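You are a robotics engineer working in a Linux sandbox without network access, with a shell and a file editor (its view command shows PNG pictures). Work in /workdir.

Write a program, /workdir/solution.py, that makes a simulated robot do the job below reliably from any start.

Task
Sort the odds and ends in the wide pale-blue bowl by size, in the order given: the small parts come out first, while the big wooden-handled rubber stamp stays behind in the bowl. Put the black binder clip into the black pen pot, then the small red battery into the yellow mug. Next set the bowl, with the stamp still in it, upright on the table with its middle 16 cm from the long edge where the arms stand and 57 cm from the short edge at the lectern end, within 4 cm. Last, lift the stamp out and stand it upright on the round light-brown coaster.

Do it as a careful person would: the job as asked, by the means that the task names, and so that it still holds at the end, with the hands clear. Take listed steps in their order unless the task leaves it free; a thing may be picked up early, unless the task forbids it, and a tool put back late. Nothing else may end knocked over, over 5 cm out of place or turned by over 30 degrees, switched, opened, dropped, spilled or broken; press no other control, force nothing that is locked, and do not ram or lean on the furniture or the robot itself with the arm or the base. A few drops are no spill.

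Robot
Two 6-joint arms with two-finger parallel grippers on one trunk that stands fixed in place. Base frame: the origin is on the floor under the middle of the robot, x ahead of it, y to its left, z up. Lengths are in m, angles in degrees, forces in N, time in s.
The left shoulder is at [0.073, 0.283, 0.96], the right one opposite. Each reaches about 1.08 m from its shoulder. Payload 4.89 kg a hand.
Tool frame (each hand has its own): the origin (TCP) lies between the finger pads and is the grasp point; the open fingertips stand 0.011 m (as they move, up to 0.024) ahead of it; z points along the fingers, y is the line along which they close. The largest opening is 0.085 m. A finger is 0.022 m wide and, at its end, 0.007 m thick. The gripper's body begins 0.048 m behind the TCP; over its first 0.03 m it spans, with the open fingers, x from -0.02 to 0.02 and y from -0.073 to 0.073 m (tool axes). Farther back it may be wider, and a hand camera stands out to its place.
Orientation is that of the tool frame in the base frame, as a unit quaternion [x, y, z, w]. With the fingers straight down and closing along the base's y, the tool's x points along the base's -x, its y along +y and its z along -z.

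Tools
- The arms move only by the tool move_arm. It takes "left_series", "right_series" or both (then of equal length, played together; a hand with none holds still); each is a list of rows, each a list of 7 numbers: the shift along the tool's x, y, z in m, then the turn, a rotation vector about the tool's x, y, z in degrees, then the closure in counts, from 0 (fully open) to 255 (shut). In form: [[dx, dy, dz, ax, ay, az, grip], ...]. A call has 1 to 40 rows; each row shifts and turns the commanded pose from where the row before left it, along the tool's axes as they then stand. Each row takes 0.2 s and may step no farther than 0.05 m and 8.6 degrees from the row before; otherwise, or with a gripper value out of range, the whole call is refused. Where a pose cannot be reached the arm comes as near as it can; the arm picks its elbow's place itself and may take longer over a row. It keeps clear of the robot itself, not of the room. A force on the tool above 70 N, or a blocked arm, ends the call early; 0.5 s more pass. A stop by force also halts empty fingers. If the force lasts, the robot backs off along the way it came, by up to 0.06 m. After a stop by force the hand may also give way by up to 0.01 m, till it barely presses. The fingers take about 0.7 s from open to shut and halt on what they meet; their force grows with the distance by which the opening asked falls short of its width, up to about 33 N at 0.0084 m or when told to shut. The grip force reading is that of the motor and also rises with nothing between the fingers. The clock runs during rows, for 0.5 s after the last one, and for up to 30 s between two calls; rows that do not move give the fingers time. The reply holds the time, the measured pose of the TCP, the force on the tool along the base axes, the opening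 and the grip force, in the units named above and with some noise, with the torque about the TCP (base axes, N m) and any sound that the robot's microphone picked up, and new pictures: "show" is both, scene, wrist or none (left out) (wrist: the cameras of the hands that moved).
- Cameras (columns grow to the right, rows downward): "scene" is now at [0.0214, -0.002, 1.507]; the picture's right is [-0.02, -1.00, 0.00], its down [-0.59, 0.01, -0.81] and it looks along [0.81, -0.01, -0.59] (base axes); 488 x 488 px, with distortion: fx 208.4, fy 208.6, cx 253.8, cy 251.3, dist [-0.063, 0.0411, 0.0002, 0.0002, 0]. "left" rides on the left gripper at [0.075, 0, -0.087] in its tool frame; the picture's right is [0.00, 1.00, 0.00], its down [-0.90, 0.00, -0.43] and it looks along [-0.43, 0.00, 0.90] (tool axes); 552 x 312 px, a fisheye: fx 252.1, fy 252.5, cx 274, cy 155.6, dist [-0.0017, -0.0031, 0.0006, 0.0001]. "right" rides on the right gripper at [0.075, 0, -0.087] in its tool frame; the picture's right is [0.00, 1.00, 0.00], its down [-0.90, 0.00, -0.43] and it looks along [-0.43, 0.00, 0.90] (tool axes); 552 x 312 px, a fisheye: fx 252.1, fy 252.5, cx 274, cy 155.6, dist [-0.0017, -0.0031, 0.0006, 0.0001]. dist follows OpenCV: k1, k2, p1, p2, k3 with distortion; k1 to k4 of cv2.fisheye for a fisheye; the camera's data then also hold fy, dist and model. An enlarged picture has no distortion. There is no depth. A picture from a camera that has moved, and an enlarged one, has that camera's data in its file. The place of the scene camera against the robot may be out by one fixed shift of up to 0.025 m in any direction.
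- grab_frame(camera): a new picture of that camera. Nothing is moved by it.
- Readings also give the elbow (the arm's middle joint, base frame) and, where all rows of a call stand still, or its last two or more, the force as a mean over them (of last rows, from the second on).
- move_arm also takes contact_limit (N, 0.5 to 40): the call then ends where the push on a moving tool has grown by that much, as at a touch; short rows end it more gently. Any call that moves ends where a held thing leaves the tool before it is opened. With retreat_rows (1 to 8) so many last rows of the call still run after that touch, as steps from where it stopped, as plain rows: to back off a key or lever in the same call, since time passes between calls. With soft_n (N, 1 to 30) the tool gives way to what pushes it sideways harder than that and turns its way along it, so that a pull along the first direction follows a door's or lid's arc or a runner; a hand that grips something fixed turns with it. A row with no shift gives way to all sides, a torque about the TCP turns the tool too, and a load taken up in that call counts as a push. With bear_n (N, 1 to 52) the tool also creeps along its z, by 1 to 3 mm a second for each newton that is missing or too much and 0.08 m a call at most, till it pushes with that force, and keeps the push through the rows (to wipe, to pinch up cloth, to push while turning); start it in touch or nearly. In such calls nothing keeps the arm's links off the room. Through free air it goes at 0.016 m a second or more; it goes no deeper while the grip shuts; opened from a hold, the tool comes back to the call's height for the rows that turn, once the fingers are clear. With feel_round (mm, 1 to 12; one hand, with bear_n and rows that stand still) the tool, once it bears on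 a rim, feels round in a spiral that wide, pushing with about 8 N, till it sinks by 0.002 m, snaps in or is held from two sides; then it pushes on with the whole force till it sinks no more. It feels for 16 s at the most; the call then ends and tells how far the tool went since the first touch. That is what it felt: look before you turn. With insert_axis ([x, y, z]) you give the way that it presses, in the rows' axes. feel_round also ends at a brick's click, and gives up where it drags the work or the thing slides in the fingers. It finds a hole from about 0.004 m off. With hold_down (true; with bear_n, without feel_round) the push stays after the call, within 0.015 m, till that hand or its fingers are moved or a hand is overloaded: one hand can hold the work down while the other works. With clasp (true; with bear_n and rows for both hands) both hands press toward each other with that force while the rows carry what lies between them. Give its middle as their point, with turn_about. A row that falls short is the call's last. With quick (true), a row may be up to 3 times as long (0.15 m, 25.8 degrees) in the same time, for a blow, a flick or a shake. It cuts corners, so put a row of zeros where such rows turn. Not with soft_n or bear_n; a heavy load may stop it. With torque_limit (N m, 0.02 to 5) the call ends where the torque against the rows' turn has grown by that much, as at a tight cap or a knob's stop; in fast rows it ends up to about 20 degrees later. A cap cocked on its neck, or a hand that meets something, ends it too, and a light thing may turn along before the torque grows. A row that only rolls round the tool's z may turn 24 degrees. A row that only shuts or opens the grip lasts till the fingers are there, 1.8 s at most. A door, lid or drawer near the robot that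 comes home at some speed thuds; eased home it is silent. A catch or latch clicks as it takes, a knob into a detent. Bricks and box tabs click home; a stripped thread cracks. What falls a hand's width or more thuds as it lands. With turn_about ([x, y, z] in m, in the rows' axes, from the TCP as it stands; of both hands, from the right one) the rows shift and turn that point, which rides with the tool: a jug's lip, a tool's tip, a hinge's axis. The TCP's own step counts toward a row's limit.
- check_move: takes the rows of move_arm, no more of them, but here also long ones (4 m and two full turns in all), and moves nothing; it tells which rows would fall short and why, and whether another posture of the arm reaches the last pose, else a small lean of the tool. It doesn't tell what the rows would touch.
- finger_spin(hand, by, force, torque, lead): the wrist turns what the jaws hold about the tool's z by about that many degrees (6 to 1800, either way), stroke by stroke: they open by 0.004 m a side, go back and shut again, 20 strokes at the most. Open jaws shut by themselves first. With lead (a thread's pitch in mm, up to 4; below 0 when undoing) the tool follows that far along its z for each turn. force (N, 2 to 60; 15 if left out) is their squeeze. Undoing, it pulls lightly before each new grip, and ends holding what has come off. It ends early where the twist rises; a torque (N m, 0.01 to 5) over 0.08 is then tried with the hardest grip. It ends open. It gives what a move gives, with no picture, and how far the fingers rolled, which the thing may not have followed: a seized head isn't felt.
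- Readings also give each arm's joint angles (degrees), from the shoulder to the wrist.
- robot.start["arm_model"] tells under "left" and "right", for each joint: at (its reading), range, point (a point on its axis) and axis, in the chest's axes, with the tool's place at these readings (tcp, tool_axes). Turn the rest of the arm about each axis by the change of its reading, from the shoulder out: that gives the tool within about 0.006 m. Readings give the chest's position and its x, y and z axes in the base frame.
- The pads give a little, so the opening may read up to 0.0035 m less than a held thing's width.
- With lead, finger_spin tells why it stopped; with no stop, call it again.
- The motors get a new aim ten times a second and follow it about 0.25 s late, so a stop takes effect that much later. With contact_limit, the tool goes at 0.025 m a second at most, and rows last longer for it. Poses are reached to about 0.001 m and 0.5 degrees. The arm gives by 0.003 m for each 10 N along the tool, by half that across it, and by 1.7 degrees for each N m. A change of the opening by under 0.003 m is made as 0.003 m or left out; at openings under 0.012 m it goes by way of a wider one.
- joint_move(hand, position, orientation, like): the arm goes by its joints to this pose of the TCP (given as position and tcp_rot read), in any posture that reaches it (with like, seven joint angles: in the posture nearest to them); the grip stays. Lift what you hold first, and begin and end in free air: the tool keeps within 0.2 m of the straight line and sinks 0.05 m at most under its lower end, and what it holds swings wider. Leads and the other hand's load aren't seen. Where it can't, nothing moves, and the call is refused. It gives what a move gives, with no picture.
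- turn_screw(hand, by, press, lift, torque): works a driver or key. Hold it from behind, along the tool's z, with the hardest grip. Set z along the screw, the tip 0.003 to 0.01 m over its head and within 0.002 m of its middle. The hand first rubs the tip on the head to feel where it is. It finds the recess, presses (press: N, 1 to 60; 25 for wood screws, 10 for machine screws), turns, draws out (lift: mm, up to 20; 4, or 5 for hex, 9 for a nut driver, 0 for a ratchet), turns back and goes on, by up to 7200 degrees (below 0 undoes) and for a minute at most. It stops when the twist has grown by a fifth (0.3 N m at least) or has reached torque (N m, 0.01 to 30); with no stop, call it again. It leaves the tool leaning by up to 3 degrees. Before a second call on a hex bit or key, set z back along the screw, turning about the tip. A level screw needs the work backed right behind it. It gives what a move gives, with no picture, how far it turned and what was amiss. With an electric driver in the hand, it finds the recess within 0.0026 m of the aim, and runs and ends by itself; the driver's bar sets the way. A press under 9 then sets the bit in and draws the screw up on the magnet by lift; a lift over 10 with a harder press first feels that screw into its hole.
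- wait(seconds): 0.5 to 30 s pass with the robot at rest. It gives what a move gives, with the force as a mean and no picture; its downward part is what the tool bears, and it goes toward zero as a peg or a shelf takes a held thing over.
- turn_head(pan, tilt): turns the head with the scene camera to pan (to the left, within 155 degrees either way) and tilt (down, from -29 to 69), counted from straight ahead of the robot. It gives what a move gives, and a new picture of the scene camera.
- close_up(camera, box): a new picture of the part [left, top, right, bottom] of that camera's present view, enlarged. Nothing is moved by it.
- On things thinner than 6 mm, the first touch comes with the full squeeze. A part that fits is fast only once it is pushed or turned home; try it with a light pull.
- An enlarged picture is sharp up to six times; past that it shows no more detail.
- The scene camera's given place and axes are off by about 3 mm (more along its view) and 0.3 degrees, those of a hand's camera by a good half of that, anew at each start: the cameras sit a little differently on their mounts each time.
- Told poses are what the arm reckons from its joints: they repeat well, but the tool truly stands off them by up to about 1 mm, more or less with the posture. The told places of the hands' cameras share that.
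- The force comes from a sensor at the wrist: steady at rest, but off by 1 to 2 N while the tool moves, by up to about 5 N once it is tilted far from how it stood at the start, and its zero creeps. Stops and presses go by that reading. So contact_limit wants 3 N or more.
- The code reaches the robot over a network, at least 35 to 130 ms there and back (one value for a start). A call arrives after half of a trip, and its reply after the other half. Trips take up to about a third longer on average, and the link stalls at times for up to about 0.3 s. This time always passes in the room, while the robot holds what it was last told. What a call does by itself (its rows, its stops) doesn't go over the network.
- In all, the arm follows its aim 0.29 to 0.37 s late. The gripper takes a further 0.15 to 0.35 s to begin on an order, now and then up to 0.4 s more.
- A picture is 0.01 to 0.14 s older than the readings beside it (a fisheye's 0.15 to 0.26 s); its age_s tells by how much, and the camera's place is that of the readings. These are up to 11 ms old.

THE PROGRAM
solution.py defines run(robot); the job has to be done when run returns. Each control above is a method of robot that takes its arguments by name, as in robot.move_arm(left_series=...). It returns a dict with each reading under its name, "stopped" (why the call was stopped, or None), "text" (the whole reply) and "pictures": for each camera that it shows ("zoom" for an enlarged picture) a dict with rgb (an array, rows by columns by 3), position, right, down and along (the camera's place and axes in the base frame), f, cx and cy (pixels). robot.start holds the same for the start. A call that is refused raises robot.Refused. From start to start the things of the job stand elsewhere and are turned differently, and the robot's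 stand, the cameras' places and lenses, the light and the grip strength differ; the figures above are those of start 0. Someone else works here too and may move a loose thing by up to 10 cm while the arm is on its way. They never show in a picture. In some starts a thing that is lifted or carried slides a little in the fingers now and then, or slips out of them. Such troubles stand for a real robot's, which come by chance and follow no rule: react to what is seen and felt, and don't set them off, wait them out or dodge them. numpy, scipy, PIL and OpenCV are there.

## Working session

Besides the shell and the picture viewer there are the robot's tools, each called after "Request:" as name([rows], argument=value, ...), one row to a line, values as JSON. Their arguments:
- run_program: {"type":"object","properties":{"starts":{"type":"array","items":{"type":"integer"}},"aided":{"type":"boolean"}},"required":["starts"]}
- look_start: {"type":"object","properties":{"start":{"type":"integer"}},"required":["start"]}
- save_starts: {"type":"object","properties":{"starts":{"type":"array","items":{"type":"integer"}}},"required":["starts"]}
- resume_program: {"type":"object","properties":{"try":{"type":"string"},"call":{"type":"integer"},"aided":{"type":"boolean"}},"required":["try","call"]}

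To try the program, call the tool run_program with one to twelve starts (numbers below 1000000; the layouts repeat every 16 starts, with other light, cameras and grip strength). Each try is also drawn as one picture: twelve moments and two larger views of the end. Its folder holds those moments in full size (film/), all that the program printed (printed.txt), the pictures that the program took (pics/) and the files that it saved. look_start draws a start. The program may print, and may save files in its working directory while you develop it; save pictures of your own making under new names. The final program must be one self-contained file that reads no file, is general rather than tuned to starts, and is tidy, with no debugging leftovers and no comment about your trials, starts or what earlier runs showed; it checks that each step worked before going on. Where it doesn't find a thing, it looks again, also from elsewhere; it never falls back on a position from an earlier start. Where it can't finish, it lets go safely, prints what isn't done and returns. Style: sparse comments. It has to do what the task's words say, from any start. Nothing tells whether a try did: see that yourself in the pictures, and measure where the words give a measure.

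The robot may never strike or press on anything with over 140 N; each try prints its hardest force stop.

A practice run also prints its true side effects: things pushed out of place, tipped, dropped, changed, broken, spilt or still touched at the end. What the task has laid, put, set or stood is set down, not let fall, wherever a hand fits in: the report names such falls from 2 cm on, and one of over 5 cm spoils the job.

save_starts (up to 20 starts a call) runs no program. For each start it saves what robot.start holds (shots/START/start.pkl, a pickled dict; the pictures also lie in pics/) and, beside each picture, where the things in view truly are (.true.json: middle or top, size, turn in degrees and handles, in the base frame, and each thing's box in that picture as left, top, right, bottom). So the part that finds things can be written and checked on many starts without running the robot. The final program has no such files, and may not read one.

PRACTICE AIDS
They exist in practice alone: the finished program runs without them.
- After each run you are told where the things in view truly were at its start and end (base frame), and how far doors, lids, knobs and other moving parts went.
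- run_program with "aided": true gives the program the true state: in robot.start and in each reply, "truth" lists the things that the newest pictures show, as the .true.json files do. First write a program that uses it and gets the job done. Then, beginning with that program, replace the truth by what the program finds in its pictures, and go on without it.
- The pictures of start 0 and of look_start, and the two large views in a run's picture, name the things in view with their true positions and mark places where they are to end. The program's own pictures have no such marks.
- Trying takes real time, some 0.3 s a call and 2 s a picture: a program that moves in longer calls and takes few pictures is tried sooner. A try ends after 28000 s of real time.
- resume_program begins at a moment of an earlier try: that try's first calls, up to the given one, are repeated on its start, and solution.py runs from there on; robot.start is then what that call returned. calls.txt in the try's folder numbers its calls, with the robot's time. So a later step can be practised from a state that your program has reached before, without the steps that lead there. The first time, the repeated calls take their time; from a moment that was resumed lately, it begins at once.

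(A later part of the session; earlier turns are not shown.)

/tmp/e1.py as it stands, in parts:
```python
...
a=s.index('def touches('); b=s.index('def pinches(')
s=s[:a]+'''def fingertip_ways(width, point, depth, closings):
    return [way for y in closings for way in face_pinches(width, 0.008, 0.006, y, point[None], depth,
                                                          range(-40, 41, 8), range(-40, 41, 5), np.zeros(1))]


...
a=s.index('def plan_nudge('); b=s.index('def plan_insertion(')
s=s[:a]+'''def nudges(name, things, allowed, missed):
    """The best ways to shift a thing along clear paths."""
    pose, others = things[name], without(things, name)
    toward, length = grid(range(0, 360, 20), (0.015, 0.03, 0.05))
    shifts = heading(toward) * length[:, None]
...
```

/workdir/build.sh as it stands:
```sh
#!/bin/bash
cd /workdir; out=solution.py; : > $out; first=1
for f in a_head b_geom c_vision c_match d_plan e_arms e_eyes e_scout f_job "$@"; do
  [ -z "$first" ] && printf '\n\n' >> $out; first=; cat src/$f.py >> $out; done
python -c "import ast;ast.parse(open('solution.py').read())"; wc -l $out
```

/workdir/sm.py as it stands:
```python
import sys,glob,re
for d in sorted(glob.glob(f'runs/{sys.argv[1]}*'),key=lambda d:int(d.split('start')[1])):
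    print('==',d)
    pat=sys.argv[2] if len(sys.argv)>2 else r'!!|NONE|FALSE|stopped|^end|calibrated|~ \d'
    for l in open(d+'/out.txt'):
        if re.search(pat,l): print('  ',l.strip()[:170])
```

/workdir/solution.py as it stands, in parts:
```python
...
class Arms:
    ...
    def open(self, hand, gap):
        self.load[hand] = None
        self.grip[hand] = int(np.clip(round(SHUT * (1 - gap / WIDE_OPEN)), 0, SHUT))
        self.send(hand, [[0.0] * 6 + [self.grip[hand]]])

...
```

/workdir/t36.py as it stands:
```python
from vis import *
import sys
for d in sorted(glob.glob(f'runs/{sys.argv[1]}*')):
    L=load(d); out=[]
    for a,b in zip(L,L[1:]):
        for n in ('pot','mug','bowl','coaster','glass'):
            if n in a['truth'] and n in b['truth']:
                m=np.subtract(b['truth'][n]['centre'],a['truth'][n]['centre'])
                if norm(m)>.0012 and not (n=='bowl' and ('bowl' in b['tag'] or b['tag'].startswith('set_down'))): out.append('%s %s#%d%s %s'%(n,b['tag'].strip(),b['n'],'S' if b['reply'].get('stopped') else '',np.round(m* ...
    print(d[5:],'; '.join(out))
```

Request:
run_program(starts=[0,3,5,8,10,13], aided=true)

```text
start 0: the program ran to its end; ended at 400 s after 178 calls; force stops 0; side effects: none; picture: runs/024_start0/film.png
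truly, at the start (base frame, m): binder clip middle [0.85, 0.038, 0.762], turned -1.0 degrees; pen pot middle [0.936, 0.173, 0.799], turned -68.0 degrees; rechargeable cell middle [0.841, -0.016, 0.761], turned 0.0 degrees; mug middle [0.743, -0.335, 0.797], turned -32.0 degrees; rinsing bowl middle [0.85, 0.0, 0.783], turned 0.0 degrees; meeting table top [0.94, -0.243, 0.75], turned 0.0 degrees; rubber stamp middle [0.881, -0.005, 0.792], turned 0.0 degrees; coaster middle [1.028, 0.041, 0.753], turned -114.0 degrees; water glass middle [0.71, 0.43, 0.81], turned 0.0 degrees; agenda middle [0.71, 0.582, 0.75], its own corners [[0.612, 0.499, 0.751], [0.821, 0.517, 0.75], [0.808, 0.665, 0.75], [0.599, 0.647, 0.75]], 100% lying open; sugar sachet middle [0.865, 0.525, 0.752], turned -35.0 degrees
truly, at the end (base frame, m): binder clip middle [0.93, 0.177, 0.762], turned 53.0 degrees; pen pot middle [0.936, 0.173, 0.799], turned -68.0 degrees; rechargeable cell middle [0.734, -0.324, 0.764], turned -30.0 degrees; mug middle [0.743, -0.335, 0.797], turned -32.0 degrees; rinsing bowl middle [0.743, 0.212, 0.783], turned -2.0 degrees; meeting table top [0.94, -0.243, 0.75], turned 0.0 degrees; rubber stamp middle [1.032, 0.04, 0.794], turned 99.0 degrees; coaster middle [1.028, 0.041, 0.753], turned -114.0 degrees; water glass middle [0.71, 0.43, 0.81], turned 0.0 degrees
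truly, parts that move: phone stopwatch key slides from 0 (shut) to 1 (open) mm: -0 at the start, -0 to -0 on the way, -0 at the end; speech length dial turns from 0 (shut) to 180 (open) degrees: 0 at the start, 0 to 0 on the way, 0 at the end; timer power switch slides from 0 (shut) to 12 (open) mm: 0 at the start, 0 to 0 on the way, 0 at the end; reset key slides from 0 (shut) to 2 (open) mm: -0 at the start, -0 to -0 on the way, -0 at the end
All done.

start 3: the program ran to its end; ended at 336 s after 160 calls; force stops 0; side effects: none; picture: runs/024_start3/film.png
truly, at the start (base frame, m): binder clip middle [0.75, 0.138, 0.762], turned -1.0 degrees; pen pot middle [0.837, 0.418, 0.799], turned 93.0 degrees; rechargeable cell middle [0.741, 0.084, 0.761], turned 0.0 degrees; mug middle [0.669, -0.093, 0.797], turned -98.0 degrees; rinsing bowl middle [0.75, 0.1, 0.783], turned 0.0 degrees; meeting table top [0.84, -0.143, 0.75], turned 0.0 degrees; rubber stamp middle [0.781, 0.095, 0.792], turned 0.0 degrees; coaster middle [0.931, 0.188, 0.753], turned -173.0 degrees; tall glass middle [0.83, -0.15, 0.825], turned 0.0 degrees; water glass middle [0.61, 0.53, 0.81], turned 0.0 degrees
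truly, at the end (base frame, m): binder clip middle [0.834, 0.426, 0.762], turned 14.0 degrees; pen pot middle [0.837, 0.418, 0.799], turned 93.0 degrees; rechargeable cell middle [0.67, -0.081, 0.764], turned -29.0 degrees; mug middle [0.669, -0.093, 0.797], turned -98.0 degrees; rinsing bowl middle [0.643, 0.314, 0.783], turned 0.0 degrees; meeting table top [0.84, -0.143, 0.75], turned 0.0 degrees; rubber stamp middle [0.932, 0.189, 0.794], turned 3.0 degrees; coaster middle [0.931, 0.188, 0.753], turned -173.0 degrees; water glass middle [0.61, 0.53, 0.81], turned 0.0 degrees; bell plunger middle [0.6, -0.75, 0.809], slid to -0.0 (shut 0.0, open 0.006); agenda middle [0.61, 0.682, 0.75], its own corners [[0.512, 0.599, 0.751], [0.721, 0.617, 0.75], [0.708, 0.765, 0.75], [0.499, 0.747, 0.75]], 100% lying open
truly, parts that move: bell plunger slides from 0 (shut) to 6 (open) mm: -0 at the start, -0 to -0 on the way, -0 at the end; phone stopwatch key slides from 0 (shut) to 1 (open) mm: -0 at the start, -0 to -0 on the way, -0 at the end; speech length dial turns from 0 (shut) to 180 (open) degrees: 0 at the start, 0 to 0 on the way, 0 at the end; start and stop key slides from 0 (shut) to 2 (open) mm: -0 at the start, -0 to -0 on the way, -0 at the end; timer power switch slides from 0 (shut) to 12 (open) mm: 0 at the start, 0 to 0 on the way, 0 at the end; reset key slides from 0 (shut) to 2 (open) mm: -0 at the start, -0 to -0 on the way, -0 at the end; orange microphone switch slides from 0 (shut) to 10 (open) mm: -0 at the start, -0 to -0 on the way, -0 at the end
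All done.

start 5: the program ran to its end; ended at 387 s after 187 calls; force stops 0; side effects: none; picture: runs/024_start5/film.png
truly, at the start (base frame, m): binder clip middle [0.75, 0.138, 0.762], turned -1.0 degrees; pen pot middle [0.852, 0.378, 0.799], turned -176.0 degrees; rechargeable cell middle [0.741, 0.084, 0.761], turned 0.0 degrees; mug middle [0.535, -0.025, 0.797], turned 114.0 degrees; rinsing bowl middle [0.75, 0.1, 0.783], turned 0.0 degrees; meeting table top [0.84, -0.143, 0.75], turned 0.0 degrees; rubber stamp middle [0.781, 0.095, 0.792], turned 0.0 degrees; coaster middle [0.938, 0.244, 0.753], turned -81.0 degrees; water glass middle [0.61, 0.53, 0.81], turned 0.0 degrees
truly, at the end (base frame, m): binder clip middle [0.85, 0.386, 0.762], turned 10.0 degrees; pen pot middle [0.852, 0.378, 0.799], turned -176.0 degrees; rechargeable cell middle [0.536, -0.045, 0.764], turned -35.0 degrees; mug middle [0.535, -0.025, 0.797], turned 114.0 degrees; rinsing bowl middle [0.643, 0.308, 0.783], turned -5.0 degrees; meeting table top [0.84, -0.143, 0.75], turned 0.0 degrees; rubber stamp middle [0.94, 0.242, 0.794], turned -63.0 degrees; coaster middle [0.938, 0.244, 0.753], turned -81.0 degrees; water glass middle [0.61, 0.53, 0.81], turned 0.0 degrees; bell plunger middle [0.6, -0.75, 0.809], slid to -0.0 (shut 0.0, open 0.006); agenda middle [0.61, 0.682, 0.75], its own corners [[0.512, 0.599, 0.751], [0.721, 0.617, 0.75], [0.708, 0.765, 0.75], [0.499, 0.747, 0.75]], 100% lying open
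truly, parts that move: bell plunger slides from 0 (shut) to 6 (open) mm: -0 at the start, -0 to -0 on the way, -0 at the end; phone stopwatch key slides from 0 (shut) to 1 (open) mm: -0 at the start, -0 to -0 on the way, -0 at the end; speech length dial turns from 0 (shut) to 180 (open) degrees: 0 at the start, 0 to 0 on the way, 0 at the end; start and stop key slides from 0 (shut) to 2 (open) mm: -0 at the start, -0 to -0 on the way, -0 at the end
All done.

start 8: the program ran to its end; ended at 455 s after 194 calls; force stops 0; side effects: none; picture: runs/024_start8/film.png
truly, at the start (base frame, m): binder clip middle [0.85, 0.138, 0.762], turned -1.0 degrees; pen pot middle [0.933, 0.262, 0.799], turned 176.0 degrees; rechargeable cell middle [0.841, 0.084, 0.761], turned 0.0 degrees; mug middle [0.749, -0.347, 0.797], turned -110.0 degrees; rinsing bowl middle [0.85, 0.1, 0.783], turned 0.0 degrees; meeting table top [0.94, -0.143, 0.75], turned 0.0 degrees; rubber stamp middle [0.881, 0.095, 0.792], turned 0.0 degrees; coaster middle [1.04, 0.105, 0.753], turned 0.0 degrees; water glass middle [0.71, 0.53, 0.81], turned 0.0 degrees
truly, at the end (base frame, m): binder clip middle [0.936, 0.269, 0.762], turned -10.0 degrees; pen pot middle [0.932, 0.262, 0.799], turned 176.0 degrees; rechargeable cell middle [0.767, -0.322, 0.764], turned -146.0 degrees; mug middle [0.749, -0.347, 0.797], turned -110.0 degrees; rinsing bowl middle [0.737, 0.314, 0.783], turned 6.0 degrees; meeting table top [0.94, -0.143, 0.75], turned 0.0 degrees; rubber stamp middle [1.042, 0.106, 0.794], turned 70.0 degrees; coaster middle [1.04, 0.105, 0.753], turned 0.0 degrees; water glass middle [0.71, 0.53, 0.81], turned 0.0 degrees
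truly, parts that move: phone stopwatch key slides from 0 (shut) to 1 (open) mm: -0 at the start, -0 to -0 on the way, -0 at the end; speech length dial turns from 0 (shut) to 180 (open) degrees: 0 at the start, 0 to 0 on the way, 0 at the end; start and stop key slides from 0 (shut) to 2 (open) mm: -0 at the start, -0 to -0 on the way, -0 at the end; timer power switch slides from 0 (shut) to 12 (open) mm: 0 at the start, 0 to 0 on the way, 0 at the end; orange microphone switch slides from 0 (shut) to 10 (open) mm: -0 at the start, -0 to -0 on the way, -0 at the end; bell plunger slides from 0 (shut) to 6 (open) mm: -0 at the start, -0 to -0 on the way, -0 at the end; reset key slides from 0 (shut) to 2 (open) mm: -0 at the start, -0 to -0 on the way, -0 at the end
All done.

start 10: the program ran to its end; ended at 360 s after 168 calls; force stops 0; side effects: none; picture: runs/024_start10/film.png
truly, at the start (base frame, m): binder clip middle [0.8, 0.088, 0.762], turned -1.0 degrees; pen pot middle [0.871, 0.413, 0.799], turned -19.0 degrees; rechargeable cell middle [0.791, 0.034, 0.761], turned 0.0 degrees; mug middle [0.654, -0.33, 0.797], turned 77.0 degrees; rinsing bowl middle [0.8, 0.05, 0.783], turned 0.0 degrees; meeting table top [0.89, -0.192, 0.75], turned 0.0 degrees; rubber stamp middle [0.831, 0.045, 0.792], turned 0.0 degrees; coaster middle [0.966, 0.086, 0.753], turned 0.0 degrees; water glass middle [0.66, 0.48, 0.81], turned 0.0 degrees
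truly, at the end (base frame, m): binder clip middle [0.869, 0.419, 0.762], turned 22.0 degrees; pen pot middle [0.871, 0.413, 0.799], turned -19.0 degrees; mug middle [0.654, -0.33, 0.797], turned 77.0 degrees; rinsing bowl middle [0.698, 0.261, 0.783], turned -5.0 degrees; meeting table top [0.89, -0.192, 0.75], turned 0.0 degrees; rubber stamp middle [0.97, 0.083, 0.794], turned 82.0 degrees; coaster middle [0.966, 0.086, 0.753], turned 0.0 degrees; water glass middle [0.66, 0.48, 0.81], turned 0.0 degrees; agenda middle [0.66, 0.632, 0.75], its own corners [[0.562, 0.549, 0.751], [0.771, 0.567, 0.75], [0.758, 0.715, 0.75], [0.549, 0.697, 0.75]], 100% lying open
truly, parts that move: phone stopwatch key slides from 0 (shut) to 1 (open) mm: -0 at the start, -0 to -0 on the way, -0 at the end; speech length dial turns from 0 (shut) to 180 (open) degrees: 0 at the start, 0 to 0 on the way, 0 at the end; start and stop key slides from 0 (shut) to 2 (open) mm: -0 at the start, -0 to -0 on the way, -0 at the end; reset key slides from 0 (shut) to 2 (open) mm: -0 at the start, -0 to -0 on the way, -0 at the end; timer power switch slides from 0 (shut) to 12 (open) mm: 0 at the start, 0 to 0 on the way, 0 at the end; bell plunger slides from 0 (shut) to 6 (open) mm: -0 at the start, -0 to -0 on the way, -0 at the end
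All done.

start 13: the program ran to its end; ended at 359 s after 160 calls; force stops 0; side effects: none; picture: runs/024_start13/film.png
truly, at the start (base frame, m): binder clip middle [0.8, 0.088, 0.762], turned -1.0 degrees; pen pot middle [0.891, 0.395, 0.799], turned -112.0 degrees; rechargeable cell middle [0.791, 0.034, 0.761], turned 0.0 degrees; mug middle [0.732, -0.161, 0.797], turned 18.0 degrees; rinsing bowl middle [0.8, 0.05, 0.783], turned 0.0 degrees; meeting table top [0.89, -0.192, 0.75], turned 0.0 degrees; rubber stamp middle [0.831, 0.045, 0.792], turned 0.0 degrees; coaster middle [0.987, 0.168, 0.753], turned -97.0 degrees; water glass middle [0.66, 0.48, 0.81], turned 0.0 degrees; agenda middle [0.66, 0.632, 0.75], its own corners [[0.562, 0.549, 0.751], [0.771, 0.567, 0.75], [0.758, 0.715, 0.75], [0.549, 0.697, 0.75]], 100% lying open
truly, at the end (base frame, m): binder clip middle [0.886, 0.396, 0.762], turned 33.0 degrees; pen pot middle [0.891, 0.395, 0.799], turned -112.0 degrees; rechargeable cell middle [0.705, -0.165, 0.764], turned 150.0 degrees; mug middle [0.732, -0.162, 0.797], turned 18.0 degrees; rinsing bowl middle [0.693, 0.26, 0.783], turned -5.0 degrees; meeting table top [0.89, -0.192, 0.75], turned 0.0 degrees; rubber stamp middle [0.991, 0.167, 0.794], turned -6.0 degrees; coaster middle [0.987, 0.168, 0.753], turned -97.0 degrees; water glass middle [0.66, 0.48, 0.81], turned 0.0 degrees; agenda middle [0.66, 0.632, 0.75], its own corners [[0.562, 0.549, 0.751], [0.771, 0.567, 0.75], [0.758, 0.715, 0.75], [0.549, 0.697, 0.75]], 100% lying open
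truly, parts that move: phone stopwatch key slides from 0 (shut) to 1 (open) mm: -0 at the start, -0 to -0 on the way, -0 at the end; speech length dial turns from 0 (shut) to 180 (open) degrees: 0 at the start, 0 to 0 on the way, 0 at the end; start and stop key slides from 0 (shut) to 2 (open) mm: -0 at the start, -0 to -0 on the way, -0 at the end; timer power switch slides from 0 (shut) to 12 (open) mm: 0 at the start, 0 to 0 on the way, 0 at the end; reset key slides from 0 (shut) to 2 (open) mm: -0 at the start, -0 to -0 on the way, -0 at the end
All done.
```

```bash
cd /workdir; python sm.py 024 'FAULT|!!|NONE|left the tool|~ \d|fell|drag|(set_down|insert).*FALSE' | cut -c1-100 | tr -s ' ' | tr '\n' '|' | sed 's/==/\n==/g'; echo; python t36.py 024
```

```text
== runs/024_start0| FAULT shift clip [7.2, -5.9, 0.0]| !! take clip Setback| FAULT shift pot [-22.1, -28.6, 0.0]| FAULT shift bowl [36.5, 11.3, 0.0]| !! take battery Setback| FAULT shift mug [-60.5, 15.0, 0.0]| FAULT shift bowl [-9.1, 80.2, 0.0]| !! take bowl Setback| FAULT shift bowl [26.3, -9.1, 0.0]| !! take stamp Setback| FAULT shift coaster [4.1, 76.2, 0.0]|
== runs/024_start3| FAULT shift bowl [-5.9, 39.8, 0.0]| !! take clip Setback| FAULT shift pot [29.8, 5.6, 0.0]| FAULT shift battery [-7.0, 24.8, 0.0]| !! take battery Setback| FAULT shift mug [87.4, 9.5, 0.0]| FAULT shift bowl [-34.7, -24.1, 0.0]| !! take bowl Setback| FAULT shift stamp [17.3, -13.9, 0.0]| !! take stamp Setback| FAULT shift coaster [52.0, 25.1, 0.0]|
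== runs/024_start5| FAULT shift bowl [-38.9, 29.4, 0.0]| !! take clip Setback| FAULT shift pot [25.4, -18.2, 0.0]| FAULT shift battery [8.9, -5.2, 0.0]| !! take battery Setback| FAULT shift mug [-37.0, 90.1, 0.0]| ~ stopped 67 stopped in row 5 (left hand): the held thing left the tool; the commanded pose is no| !! take battery Lost| 142.8 #67 fell battery| FAULT shift bowl [24.7, 87.4, 0.0]| !! take bowl Setback| FAULT shift bowl [39.1, 47.7, 0.0]| !! take stamp Setback| FAULT shift coaster [61.0, 47.1, 0.0]| !! deliver stamp Lost| 312.7 #150 fell stamp|
== runs/024_start8| FAULT shift clip [2.4, -8.5, 0.0]| !! take clip Setback| FAULT shift pot [75.0, 62.2, 0.0]| FAULT shift bowl [36.6, 54.5, 0.0]| !! take battery Setback| FAULT shift mug [-22.8, 35.2, 0.0]| FAULT shift bowl [56.7, -37.4, 0.0]| !! take bowl Setback| FAULT shift stamp [22.5, -8.3, 0.0]| !! take stamp Setback| FAULT shift coaster [12.8, 71.2, 0.0]| ~ stopped 158 stopped in row 13 (left hand): the held thing left the tool; the commanded pose is | !! deliver stamp Lost| 374.2 #158 fell stamp|
== runs/024_start10| FAULT shift clip [-28.2, -3.0, 0.0]| !! take clip Setback| FAULT shift pot [66.9, -1.7, 0.0]| FAULT shift bowl [-57.4, 30.2, 0.0]| !! take battery Setback| FAULT shift mug [31.5, -56.7, 0.0]| FAULT shift bowl [42.1, -2.8, 0.0]| !! take bowl Setback| FAULT shift stamp [1.1, -23.6, 0.0]| !! take stamp Setback| FAULT shift coaster [49.1, -74.8, 0.0]|
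== runs/024_start13| FAULT shift bowl [-7.0, 15.0, 0.0]| !! take clip Setback| FAULT shift pot [-51.7, 32.6, 0.0]| FAULT shift battery [2.6, 13.1, 0.0]| -> choose drag battery right score -1.7/-2.1 z [0.26, -0.0, -0.97] by [-15.0, 0.0, 0.0] twist 0 l| !! push Setback| FAULT shift mug [-53.2, -54.7, 0.0]| FAULT shift bowl [58.8, 6.7, 0.0]| !! take bowl Setback| FAULT shift stamp [-4.6, -7.8, 0.0]| !! take stamp Setback| FAULT shift coaster [-46.4, -17.4, 0.0]|
024_start0 bowl take stamp#138 [1, 1, 0]; bowl take stamp#160 [1, -1, 0]
024_start10 
024_start13 
024_start3 
024_start5 
024_start8 bowl take stamp#155 [1, 1, 0]
```

```bash
cd /workdir; sed -i "1s/.*/_DROPS = ['clip', 'battery', 'bowl', 'stamp']; _SHIFTS = []; _SALT = 5/" src/dev_fault.py; ./build.sh dev_log dev_fault
```

```text
1788 solution.py
```

Request:
run_program(starts=[32,34,37,38,40,41,44,15], aided=true)

```text
start 32: the program ran to its end; ended at 480 s after 200 calls; force stops 0; side effects: none; picture: runs/025_start32/film.png
truly, at the start (base frame, m): binder clip middle [0.85, 0.038, 0.762], turned -1.0 degrees; pen pot middle [0.936, 0.173, 0.799], turned -68.0 degrees; rechargeable cell middle [0.841, -0.016, 0.761], turned 0.0 degrees; mug middle [0.743, -0.335, 0.797], turned -32.0 degrees; rinsing bowl middle [0.85, 0.0, 0.783], turned 0.0 degrees; meeting table top [0.94, -0.243, 0.75], turned 0.0 degrees; rubber stamp middle [0.881, -0.005, 0.792], turned 0.0 degrees; coaster middle [1.028, 0.041, 0.753], turned -114.0 degrees; water glass middle [0.71, 0.43, 0.81], turned 0.0 degrees; tall glass middle [0.93, -0.25, 0.825], turned 0.0 degrees
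truly, at the end (base frame, m): binder clip middle [0.943, 0.166, 0.779], turned 36.0 degrees; pen pot middle [0.936, 0.173, 0.799], turned -68.0 degrees; rechargeable cell middle [0.729, -0.326, 0.764], turned -10.0 degrees; mug middle [0.743, -0.335, 0.797], turned -32.0 degrees; rinsing bowl middle [0.74, 0.215, 0.783], turned -7.0 degrees; meeting table top [0.94, -0.243, 0.75], turned 0.0 degrees; rubber stamp middle [1.029, 0.041, 0.794], turned -110.0 degrees; coaster middle [1.028, 0.041, 0.753], turned -114.0 degrees; water glass middle [0.71, 0.43, 0.81], turned 0.0 degrees
truly, parts that move: phone stopwatch key slides from 0 (shut) to 1 (open) mm: -0 at the start, -0 to -0 on the way, -0 at the end; speech length dial turns from 0 (shut) to 180 (open) degrees: 0 at the start, 0 to 0 on the way, 0 at the end; start and stop key slides from 0 (shut) to 2 (open) mm: -0 at the start, -0 to -0 on the way, -0 at the end; reset key slides from 0 (shut) to 2 (open) mm: -0 at the start, -0 to -0 on the way, -0 at the end; timer power switch slides from 0 (shut) to 12 (open) mm: 0 at the start, 0 to 0 on the way, 0 at the end
All done.

start 34: the program ran to its end; ended at 510 s after 210 calls; force stops 0; side effects: none; picture: runs/025_start34/film.png
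truly, at the start (base frame, m): binder clip middle [0.8, 0.088, 0.762], turned -1.0 degrees; pen pot middle [0.968, 0.235, 0.799], turned -48.0 degrees; rechargeable cell middle [0.791, 0.034, 0.761], turned 0.0 degrees; mug middle [0.644, -0.323, 0.797], turned -44.0 degrees; rinsing bowl middle [0.8, 0.05, 0.783], turned 0.0 degrees; meeting table top [0.89, -0.192, 0.75], turned 0.0 degrees; rubber stamp middle [0.831, 0.045, 0.792], turned 0.0 degrees; coaster middle [0.97, 0.101, 0.753], turned 71.0 degrees; water glass middle [0.66, 0.48, 0.81], turned 0.0 degrees
truly, at the end (base frame, m): binder clip middle [0.978, 0.225, 0.779], turned 29.0 degrees; pen pot middle [0.968, 0.235, 0.799], turned -48.0 degrees; rechargeable cell middle [0.633, -0.311, 0.764], turned -30.0 degrees; mug middle [0.644, -0.323, 0.797], turned -44.0 degrees; rinsing bowl middle [0.697, 0.259, 0.783], turned -17.0 degrees; meeting table top [0.89, -0.192, 0.75], turned 0.0 degrees; rubber stamp middle [0.972, 0.1, 0.794], turned -120.0 degrees; coaster middle [0.97, 0.101, 0.753], turned 71.0 degrees; water glass middle [0.66, 0.48, 0.81], turned 0.0 degrees; agenda middle [0.66, 0.632, 0.75], its own corners [[0.562, 0.549, 0.751], [0.771, 0.567, 0.75], [0.758, 0.715, 0.75], [0.549, 0.697, 0.75]], 100% lying open
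truly, parts that move: phone stopwatch key slides from 0 (shut) to 1 (open) mm: -0 at the start, -0 to -0 on the way, -0 at the end; speech length dial turns from 0 (shut) to 180 (open) degrees: 0 at the start, 0 to 0 on the way, 0 at the end; start and stop key slides from 0 (shut) to 2 (open) mm: -0 at the start, -0 to -0 on the way, -0 at the end; timer power switch slides from 0 (shut) to 12 (open) mm: 0 at the start, 0 to 0 on the way, 0 at the end; reset key slides from 0 (shut) to 2 (open) mm: -0 at the start, -0 to -0 on the way, -0 at the end
All done.

start 37: the program ran to its end; ended at 547 s after 226 calls; force stops 0; side effects: none; picture: runs/025_start37/film.png
truly, at the start (base frame, m): binder clip middle [0.75, 0.138, 0.762], turned -1.0 degrees; pen pot middle [0.852, 0.378, 0.799], turned -176.0 degrees; rechargeable cell middle [0.741, 0.084, 0.761], turned 0.0 degrees; mug middle [0.535, -0.025, 0.797], turned 114.0 degrees; rinsing bowl middle [0.75, 0.1, 0.783], turned 0.0 degrees; meeting table top [0.84, -0.143, 0.75], turned 0.0 degrees; rubber stamp middle [0.781, 0.095, 0.792], turned 0.0 degrees; coaster middle [0.938, 0.244, 0.753], turned -81.0 degrees; water glass middle [0.61, 0.53, 0.81], turned 0.0 degrees; sugar sachet middle [0.765, 0.625, 0.752], turned -35.0 degrees; agenda middle [0.61, 0.682, 0.75], its own corners [[0.512, 0.599, 0.751], [0.721, 0.617, 0.75], [0.708, 0.765, 0.75], [0.499, 0.747, 0.75]], 100% lying open
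truly, at the end (base frame, m): binder clip middle [0.847, 0.377, 0.762], turned 46.0 degrees; pen pot middle [0.852, 0.378, 0.799], turned -176.0 degrees; rechargeable cell middle [0.544, -0.038, 0.764], turned -32.0 degrees; mug middle [0.535, -0.025, 0.797], turned 114.0 degrees; rinsing bowl middle [0.642, 0.312, 0.783], turned -19.0 degrees; meeting table top [0.84, -0.143, 0.75], turned 0.0 degrees; rubber stamp middle [0.939, 0.243, 0.794], turned 153.0 degrees; coaster middle [0.938, 0.244, 0.753], turned -81.0 degrees; water glass middle [0.61, 0.53, 0.81], turned 0.0 degrees; bell plunger middle [0.6, -0.75, 0.809], slid to -0.0 (shut 0.0, open 0.006); agenda middle [0.61, 0.682, 0.75], its own corners [[0.512, 0.599, 0.751], [0.721, 0.617, 0.75], [0.708, 0.765, 0.75], [0.499, 0.747, 0.75]], 100% lying open
truly, parts that move: bell plunger slides from 0 (shut) to 6 (open) mm: -0 at the start, -0 to -0 on the way, -0 at the end; phone stopwatch key slides from 0 (shut) to 1 (open) mm: -0 at the start, -0 to -0 on the way, -0 at the end; speech length dial turns from 0 (shut) to 180 (open) degrees: 0 at the start, 0 to 0 on the way, 0 at the end; start and stop key slides from 0 (shut) to 2 (open) mm: -0 at the start, -0 to -0 on the way, -0 at the end; timer power switch slides from 0 (shut) to 12 (open) mm: 0 at the start, 0 to 0 on the way, 0 at the end; reset key slides from 0 (shut) to 2 (open) mm: -0 at the start, -0 to -0 on the way, -0 at the end; orange microphone switch slides from 0 (shut) to 10 (open) mm: -0 at the start, -0 to -0 on the way, -0 at the end
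All done.

start 38: the program ran to its end; ended at 568 s after 223 calls; force stops 0; side effects: rinsing bowl was let fall 3 cm into its place; picture: runs/025_start38/film.png
truly, at the start (base frame, m): binder clip middle [0.85, 0.088, 0.762], turned -1.0 degrees; pen pot middle [0.92, 0.419, 0.799], turned 22.0 degrees; mug middle [0.634, -0.315, 0.797], turned -11.0 degrees; rinsing bowl middle [0.85, 0.05, 0.783], turned 0.0 degrees; meeting table top [0.94, -0.192, 0.75], turned 0.0 degrees; rubber stamp middle [0.881, 0.045, 0.792], turned 0.0 degrees; coaster middle [1.021, 0.105, 0.753], turned -41.0 degrees; water glass middle [0.71, 0.48, 0.81], turned 0.0 degrees
truly, at the end (base frame, m): binder clip middle [0.922, 0.417, 0.779], turned 29.0 degrees; pen pot middle [0.92, 0.419, 0.799], turned 22.0 degrees; mug middle [0.634, -0.315, 0.797], turned -11.0 degrees; rinsing bowl middle [0.75, 0.247, 0.783], turned 0.0 degrees; meeting table top [0.94, -0.192, 0.75], turned 0.0 degrees; rubber stamp middle [1.022, 0.105, 0.794], turned 170.0 degrees; coaster middle [1.022, 0.105, 0.753], turned -42.0 degrees; water glass middle [0.71, 0.48, 0.81], turned 0.0 degrees
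truly, parts that move: phone stopwatch key slides from 0 (shut) to 1 (open) mm: -0 at the start, -0 to -0 on the way, -0 at the end; speech length dial turns from 0 (shut) to 180 (open) degrees: 0 at the start, 0 to 0 on the way, 0 at the end; reset key slides from 0 (shut) to 2 (open) mm: -0 at the start, -0 to -0 on the way, -0 at the end; timer power switch slides from 0 (shut) to 12 (open) mm: 0 at the start, 0 to 0 on the way, 0 at the end; start and stop key slides from 0 (shut) to 2 (open) mm: -0 at the start, -0 to -0 on the way, -0 at the end
All done.

start 40: the program ran to its end; ended at 503 s after 194 calls; force stops 0; side effects: none; picture: runs/025_start40/film.png
truly, at the start (base frame, m): binder clip middle [0.85, 0.138, 0.762], turned -1.0 degrees; pen pot middle [0.933, 0.262, 0.799], turned 176.0 degrees; rechargeable cell middle [0.841, 0.084, 0.761], turned 0.0 degrees; mug middle [0.749, -0.347, 0.797], turned -110.0 degrees; rinsing bowl middle [0.85, 0.1, 0.783], turned 0.0 degrees; meeting table top [0.94, -0.143, 0.75], turned 0.0 degrees; rubber stamp middle [0.881, 0.095, 0.792], turned 0.0 degrees; coaster middle [1.04, 0.105, 0.753], turned 0.0 degrees
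truly, at the end (base frame, m): binder clip middle [1.032, 0.253, 0.756], turned -105.0 degrees; pen pot middle [1.032, 0.253, 0.799], turned 176.0 degrees; rechargeable cell middle [0.754, -0.332, 0.764], turned 172.0 degrees; mug middle [0.749, -0.347, 0.797], turned -109.0 degrees; rinsing bowl middle [0.745, 0.3, 0.783], turned 2.0 degrees; meeting table top [0.94, -0.143, 0.75], turned 0.0 degrees; rubber stamp middle [1.04, 0.103, 0.794], turned 110.0 degrees; coaster middle [1.04, 0.105, 0.753], turned 0.0 degrees; water glass middle [0.71, 0.53, 0.81], turned 0.0 degrees
truly, parts that move: phone stopwatch key slides from 0 (shut) to 1 (open) mm: -0 at the start, -0 to -0 on the way, -0 at the end; speech length dial turns from 0 (shut) to 180 (open) degrees: 0 at the start, 0 to 0 on the way, 0 at the end; start and stop key slides from 0 (shut) to 2 (open) mm: -0 at the start, -0 to -0 on the way, -0 at the end; timer power switch slides from 0 (shut) to 12 (open) mm: 0 at the start, 0 to 0 on the way, 0 at the end; bell plunger slides from 0 (shut) to 6 (open) mm: -0 at the start, -0 to -0 on the way, -0 at the end; reset key slides from 0 (shut) to 2 (open) mm: -0 at the start, -0 to -0 on the way, -0 at the end
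All done.

start 41: the program ran to its end; ended at 563 s after 233 calls; force stops 0; side effects: none; picture: runs/025_start41/film.png
truly, at the start (base frame, m): binder clip middle [0.85, 0.038, 0.762], turned -1.0 degrees; pen pot middle [0.952, 0.395, 0.799], turned -69.0 degrees; rechargeable cell middle [0.841, -0.016, 0.761], turned 0.0 degrees; mug middle [0.745, -0.168, 0.797], turned 115.0 degrees; rinsing bowl middle [0.85, 0.0, 0.783], turned 0.0 degrees; meeting table top [0.94, -0.243, 0.75], turned 0.0 degrees; rubber stamp middle [0.881, -0.005, 0.792], turned 0.0 degrees; coaster middle [0.94, 0.157, 0.753], turned 8.0 degrees; water glass middle [0.71, 0.43, 0.81], turned 0.0 degrees
truly, at the end (base frame, m): binder clip middle [0.949, 0.394, 0.756], turned -3.0 degrees; pen pot middle [0.951, 0.395, 0.799], turned -70.0 degrees; mug middle [0.744, -0.168, 0.797], turned 115.0 degrees; rinsing bowl middle [0.735, 0.209, 0.783], turned -4.0 degrees; meeting table top [0.94, -0.243, 0.75], turned 0.0 degrees; rubber stamp middle [0.939, 0.155, 0.794], turned -111.0 degrees; coaster middle [0.94, 0.157, 0.753], turned 8.0 degrees; water glass middle [0.71, 0.43, 0.81], turned 0.0 degrees
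truly, parts that move: phone stopwatch key slides from 0 (shut) to 1 (open) mm: -0 at the start, -0 to -0 on the way, -0 at the end; speech length dial turns from 0 (shut) to 180 (open) degrees: 0 at the start, 0 to 0 on the way, 0 at the end; start and stop key slides from 0 (shut) to 2 (open) mm: -0 at the start, -0 to -0 on the way, -0 at the end; timer power switch slides from 0 (shut) to 12 (open) mm: 0 at the start, 0 to 0 on the way, 0 at the end; reset key slides from 0 (shut) to 2 (open) mm: -0 at the start, -0 to -0 on the way, -0 at the end
All done.

start 44: the program ran to its end; ended at 448 s after 179 calls; force stops 0; side effects: none; picture: runs/025_start44/film.png
truly, at the start (base frame, m): binder clip middle [0.8, 0.088, 0.762], turned -1.0 degrees; pen pot middle [0.846, 0.479, 0.799], turned 35.0 degrees; rechargeable cell middle [0.791, 0.034, 0.761], turned 0.0 degrees; mug middle [0.743, -0.118, 0.797], turned 120.0 degrees; rinsing bowl middle [0.8, 0.05, 0.783], turned 0.0 degrees; meeting table top [0.89, -0.192, 0.75], turned 0.0 degrees; rubber stamp middle [0.831, 0.045, 0.792], turned 0.0 degrees; coaster middle [0.982, 0.14, 0.753], turned -126.0 degrees; tall glass middle [0.88, -0.2, 0.825], turned 0.0 degrees; water glass middle [0.66, 0.48, 0.81], turned 0.0 degrees
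truly, at the end (base frame, m): binder clip middle [0.842, 0.487, 0.762], turned 50.0 degrees; pen pot middle [0.846, 0.479, 0.799], turned 35.0 degrees; mug middle [0.743, -0.118, 0.797], turned 120.0 degrees; rinsing bowl middle [0.685, 0.269, 0.783], turned 3.0 degrees; meeting table top [0.89, -0.192, 0.75], turned 0.0 degrees; rubber stamp middle [0.983, 0.142, 0.794], turned 151.0 degrees; coaster middle [0.982, 0.14, 0.753], turned -127.0 degrees; water glass middle [0.66, 0.48, 0.81], turned 0.0 degrees; agenda middle [0.66, 0.632, 0.75], its own corners [[0.562, 0.549, 0.751], [0.771, 0.567, 0.75], [0.758, 0.715, 0.75], [0.549, 0.697, 0.75]], 100% lying open
truly, parts that move: phone stopwatch key slides from 0 (shut) to 1 (open) mm: -0 at the start, -0 to -0 on the way, -0 at the end; speech length dial turns from 0 (shut) to 180 (open) degrees: 0 at the start, 0 to 0 on the way, 0 at the end; start and stop key slides from 0 (shut) to 2 (open) mm: -0 at the start, -0 to -0 on the way, -0 at the end; reset key slides from 0 (shut) to 2 (open) mm: -0 at the start, -0 to -0 on the way, -0 at the end
All done.

start 15: the program ran to its end; ended at 356 s after 161 calls; force stops 0; side effects: none; picture: runs/025_start15/film.png
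truly, at the start (base frame, m): binder clip middle [0.8, 0.088, 0.762], turned -1.0 degrees; pen pot middle [0.804, 0.435, 0.799], turned -146.0 degrees; rechargeable cell middle [0.791, 0.034, 0.761], turned 0.0 degrees; mug middle [0.581, -0.283, 0.797], turned -159.0 degrees; rinsing bowl middle [0.8, 0.05, 0.783], turned 0.0 degrees; meeting table top [0.89, -0.192, 0.75], turned 0.0 degrees; rubber stamp middle [0.831, 0.045, 0.792], turned 0.0 degrees; coaster middle [0.98, 0.197, 0.753], turned -59.0 degrees; water glass middle [0.66, 0.48, 0.81], turned 0.0 degrees
truly, at the end (base frame, m): binder clip middle [0.81, 0.441, 0.762], turned -45.0 degrees; pen pot middle [0.804, 0.434, 0.799], turned -146.0 degrees; rechargeable cell middle [0.592, -0.275, 0.764], turned 48.0 degrees; mug middle [0.581, -0.283, 0.797], turned -160.0 degrees; rinsing bowl middle [0.699, 0.259, 0.783], turned -19.0 degrees; meeting table top [0.89, -0.192, 0.75], turned 0.0 degrees; rubber stamp middle [0.981, 0.197, 0.794], turned -30.0 degrees; coaster middle [0.98, 0.197, 0.753], turned -59.0 degrees; water glass middle [0.66, 0.48, 0.81], turned 0.0 degrees; agenda middle [0.66, 0.632, 0.75], its own corners [[0.562, 0.549, 0.751], [0.771, 0.567, 0.75], [0.758, 0.715, 0.75], [0.549, 0.697, 0.75]], 100% lying open
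truly, parts that move: phone stopwatch key slides from 0 (shut) to 1 (open) mm: -0 at the start, -0 to -0 on the way, -0 at the end; speech length dial turns from 0 (shut) to 180 (open) degrees: 0 at the start, 0 to 0 on the way, 0 at the end; start and stop key slides from 0 (shut) to 2 (open) mm: -0 at the start, -0 to -0 on the way, -0 at the end; reset key slides from 0 (shut) to 2 (open) mm: -0 at the start, -0 to -0 on the way, -0 at the end; timer power switch slides from 0 (shut) to 12 (open) mm: 0 at the start, 0 to 0 on the way, 0 at the end
All done.
```

```bash
cd /workdir; grep -B8 -A14 'truth pot' runs/025_start40/out.txt | cut -c1-150 | head -50; python t36.py 025;  python sm.py 025 '!!|NONE|left the tool|drag|(set_down|insert).*FALSE' | cut -c1-70 | tr -s ' ' | tr '\n' '|' | sed 's/==/\n==/g'
```

```text
 34.9 #17 take clip
 46.4 #19 unmoved left
       20 clip ok  0.51 0.70 [0.85, 0.123, 0.761] tilt 7 err [0.3, -0.8, -2.4]
    shut 0.0319
   ~ truth clip [0.851, 0.138, 0.762] -> [0.851, 0.153, 0.861] 0.0 0 call 23
 56.6 #23 deliver clip
   FAULT drop clip 8 12
   ~ truth clip [0.851, 0.153, 0.861] -> [0.95, 0.273, 0.752] 163.0 166 call 24
   ~ truth pot [0.933, 0.262, 0.799] -> [1.032, 0.254, 0.799] 176.0 0 call 24
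   ~ 24 heard: thud
   !! deliver clip Lost 
 59.5 #24 fell clip
 59.5 #24 back_off 
 61.9 #26 look_into left clip pot
 61.9 #26 find_round left pot
       28 pot ok  0.54 0.91 [1.032, 0.254, 0.75]  err [0.2, -0.1]
       30 pot ok  0.69 1.00 [1.033, 0.253, 0.75]  err [0.8, -0.9]
       32 clip ok  0.61 0.70 [0.946, 0.26, 0.757] tilt 7 err [0.1, 0.7, 3.6]
 70.6 #32 look_at left clip
       36 clip ok  0.55 0.70 [0.946, 0.259, 0.757] tilt 7 err [0.6, -0.4, 3.6]
    -> choose clip pot left score 5.4/-2.5 at [0.94, 0.25, 0.78] z [0.19, 0.16, -0.97] w 0.032 cpu 0.7
 76.2 #36 take clip
 82.5 #38 unmoved left
025_start15 bowl back_off#98 [3, 3, 0]
025_start32 bowl back_off#97 [5, 3, 0]
025_start34 bowl back_off#110 [3, 3, 0]
025_start37 bowl back_off#106 [3, 3, 0]; bowl deliver stamp#142 [-2, 4, 0]
025_start38 
025_start40 pot deliver clip#24 [99, -8, 0]; bowl deliver battery#64 [1, 1, 0]; bowl back_off#115 [1, 4, 0]
025_start41 bowl take clip#40 [0, -12, 0]; bowl back_off#130 [-1, 5, 0]
025_start44 

== runs/025_start15| !! deliver clip Lost| !! deliver battery Lost| !! deliver bowl Lost| !! deliver stamp Lost|
== runs/025_start32| !! deliver clip Lost| !! deliver battery Lost| !! deliver bowl Lost| !! deliver stamp Lost|
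== runs/025_start34| !! deliver clip Lost| !! deliver battery Lost| !! take battery Setback| !! deliver bowl Lost| !! deliver stamp Lost|
== runs/025_start37| !! deliver clip Lost| ~ stopped 49 stopped in row 11 (left hand): the held thing left the| !! deliver clip Lost| !! deliver battery Lost| !! deliver bowl Lost| !! deliver stamp Lost| ~ stopped 180 stopped in row 5 (left hand): the held thing left the| !! deliver stamp Lost|
== runs/025_start38| !! deliver clip Lost| !! deliver battery Lost| !! deliver bowl Lost| !! deliver stamp Lost|
== runs/025_start40| !! deliver clip Lost| !! deliver battery Lost| -> choose drag battery left score 4.7/7.3 z [0.03, -0.41, -0.91] by| !! deliver bowl Lost| !! deliver stamp Lost|
== runs/025_start41| !! deliver clip Lost| !! deliver battery Lost| !! take battery Setback| !! deliver bowl Lost| !! deliver stamp Lost|
== runs/025_start44| !! deliver clip Lost| !! deliver battery Lost| !! deliver bowl Lost| !! deliver stamp Lost|
```

```bash
cd /workdir; awk 'length>120 {print FILENAME":"FNR": "length}' src/[a-f]_*.py | tr '\n' ' '; ./build.sh; python - <<'E'
import ast,re,collections
src=open('solution.py').read(); t=ast.parse(src)
words=collections.Counter(re.findall(r'[A-Za-z_][A-Za-z_0-9]*',src))
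names=set()
for n in ast.walk(t):
    if isinstance(n,(ast.FunctionDef,ast.ClassDef)): names.add(n.name)
    if isinstance(n,ast.Name) and isinstance(n.ctx,ast.Store): names.add(n.id)
    if isinstance(n,ast.Attribute) and isinstance(n.ctx,ast.Store): names.add(n.attr)
print('once:',[n for n in names if words[n]<2])
for f in ast.walk(t):
    if isinstance(f,ast.FunctionDef):
        st={n.id for n in ast.walk(f) if isinstance(n,ast.Name) and isinstance(n.ctx,ast.Store)}|{a.arg for a in f.args.args}
        ld={n.id for n in ast.walk(f) if isinstance(n,ast.Name) and isinstance(n.ctx,ast.Load)}
        if st-ld-{'_','self'}: print(f.name,st-ld-{'_','self'})
E
python - <<'E'
import scipy,numpy as np; from scipy.spatial.transform import Rotation
print(scipy.__version__, np.__version__); print(Rotation.from_rotvec(np.zeros((0,3))).as_matrix().shape)
E
```

```text
src/a_head.py:43: 128 src/c_match.py:63: 129 src/c_match.py:188: 130 src/c_match.py:195: 125 src/c_vision.py:175: 121 src/c_vision.py:180: 121 src/d_plan.py:49: 122 src/d_plan.py:110: 122 src/d_plan.py:129: 121 src/d_plan.py:207: 123 src/d_plan.py:227: 122 src/e_arms.py:51: 124 src/e_scout.py:44: 129 src/e_scout.py:93: 121 src/e_scout.py:184: 123 src/f_job.py:112: 124 src/f_job.py:254: 121 1666 solution.py
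once: ['run']
match {'total'}
1.16.1 2.3.5
(0, 3, 3)
```

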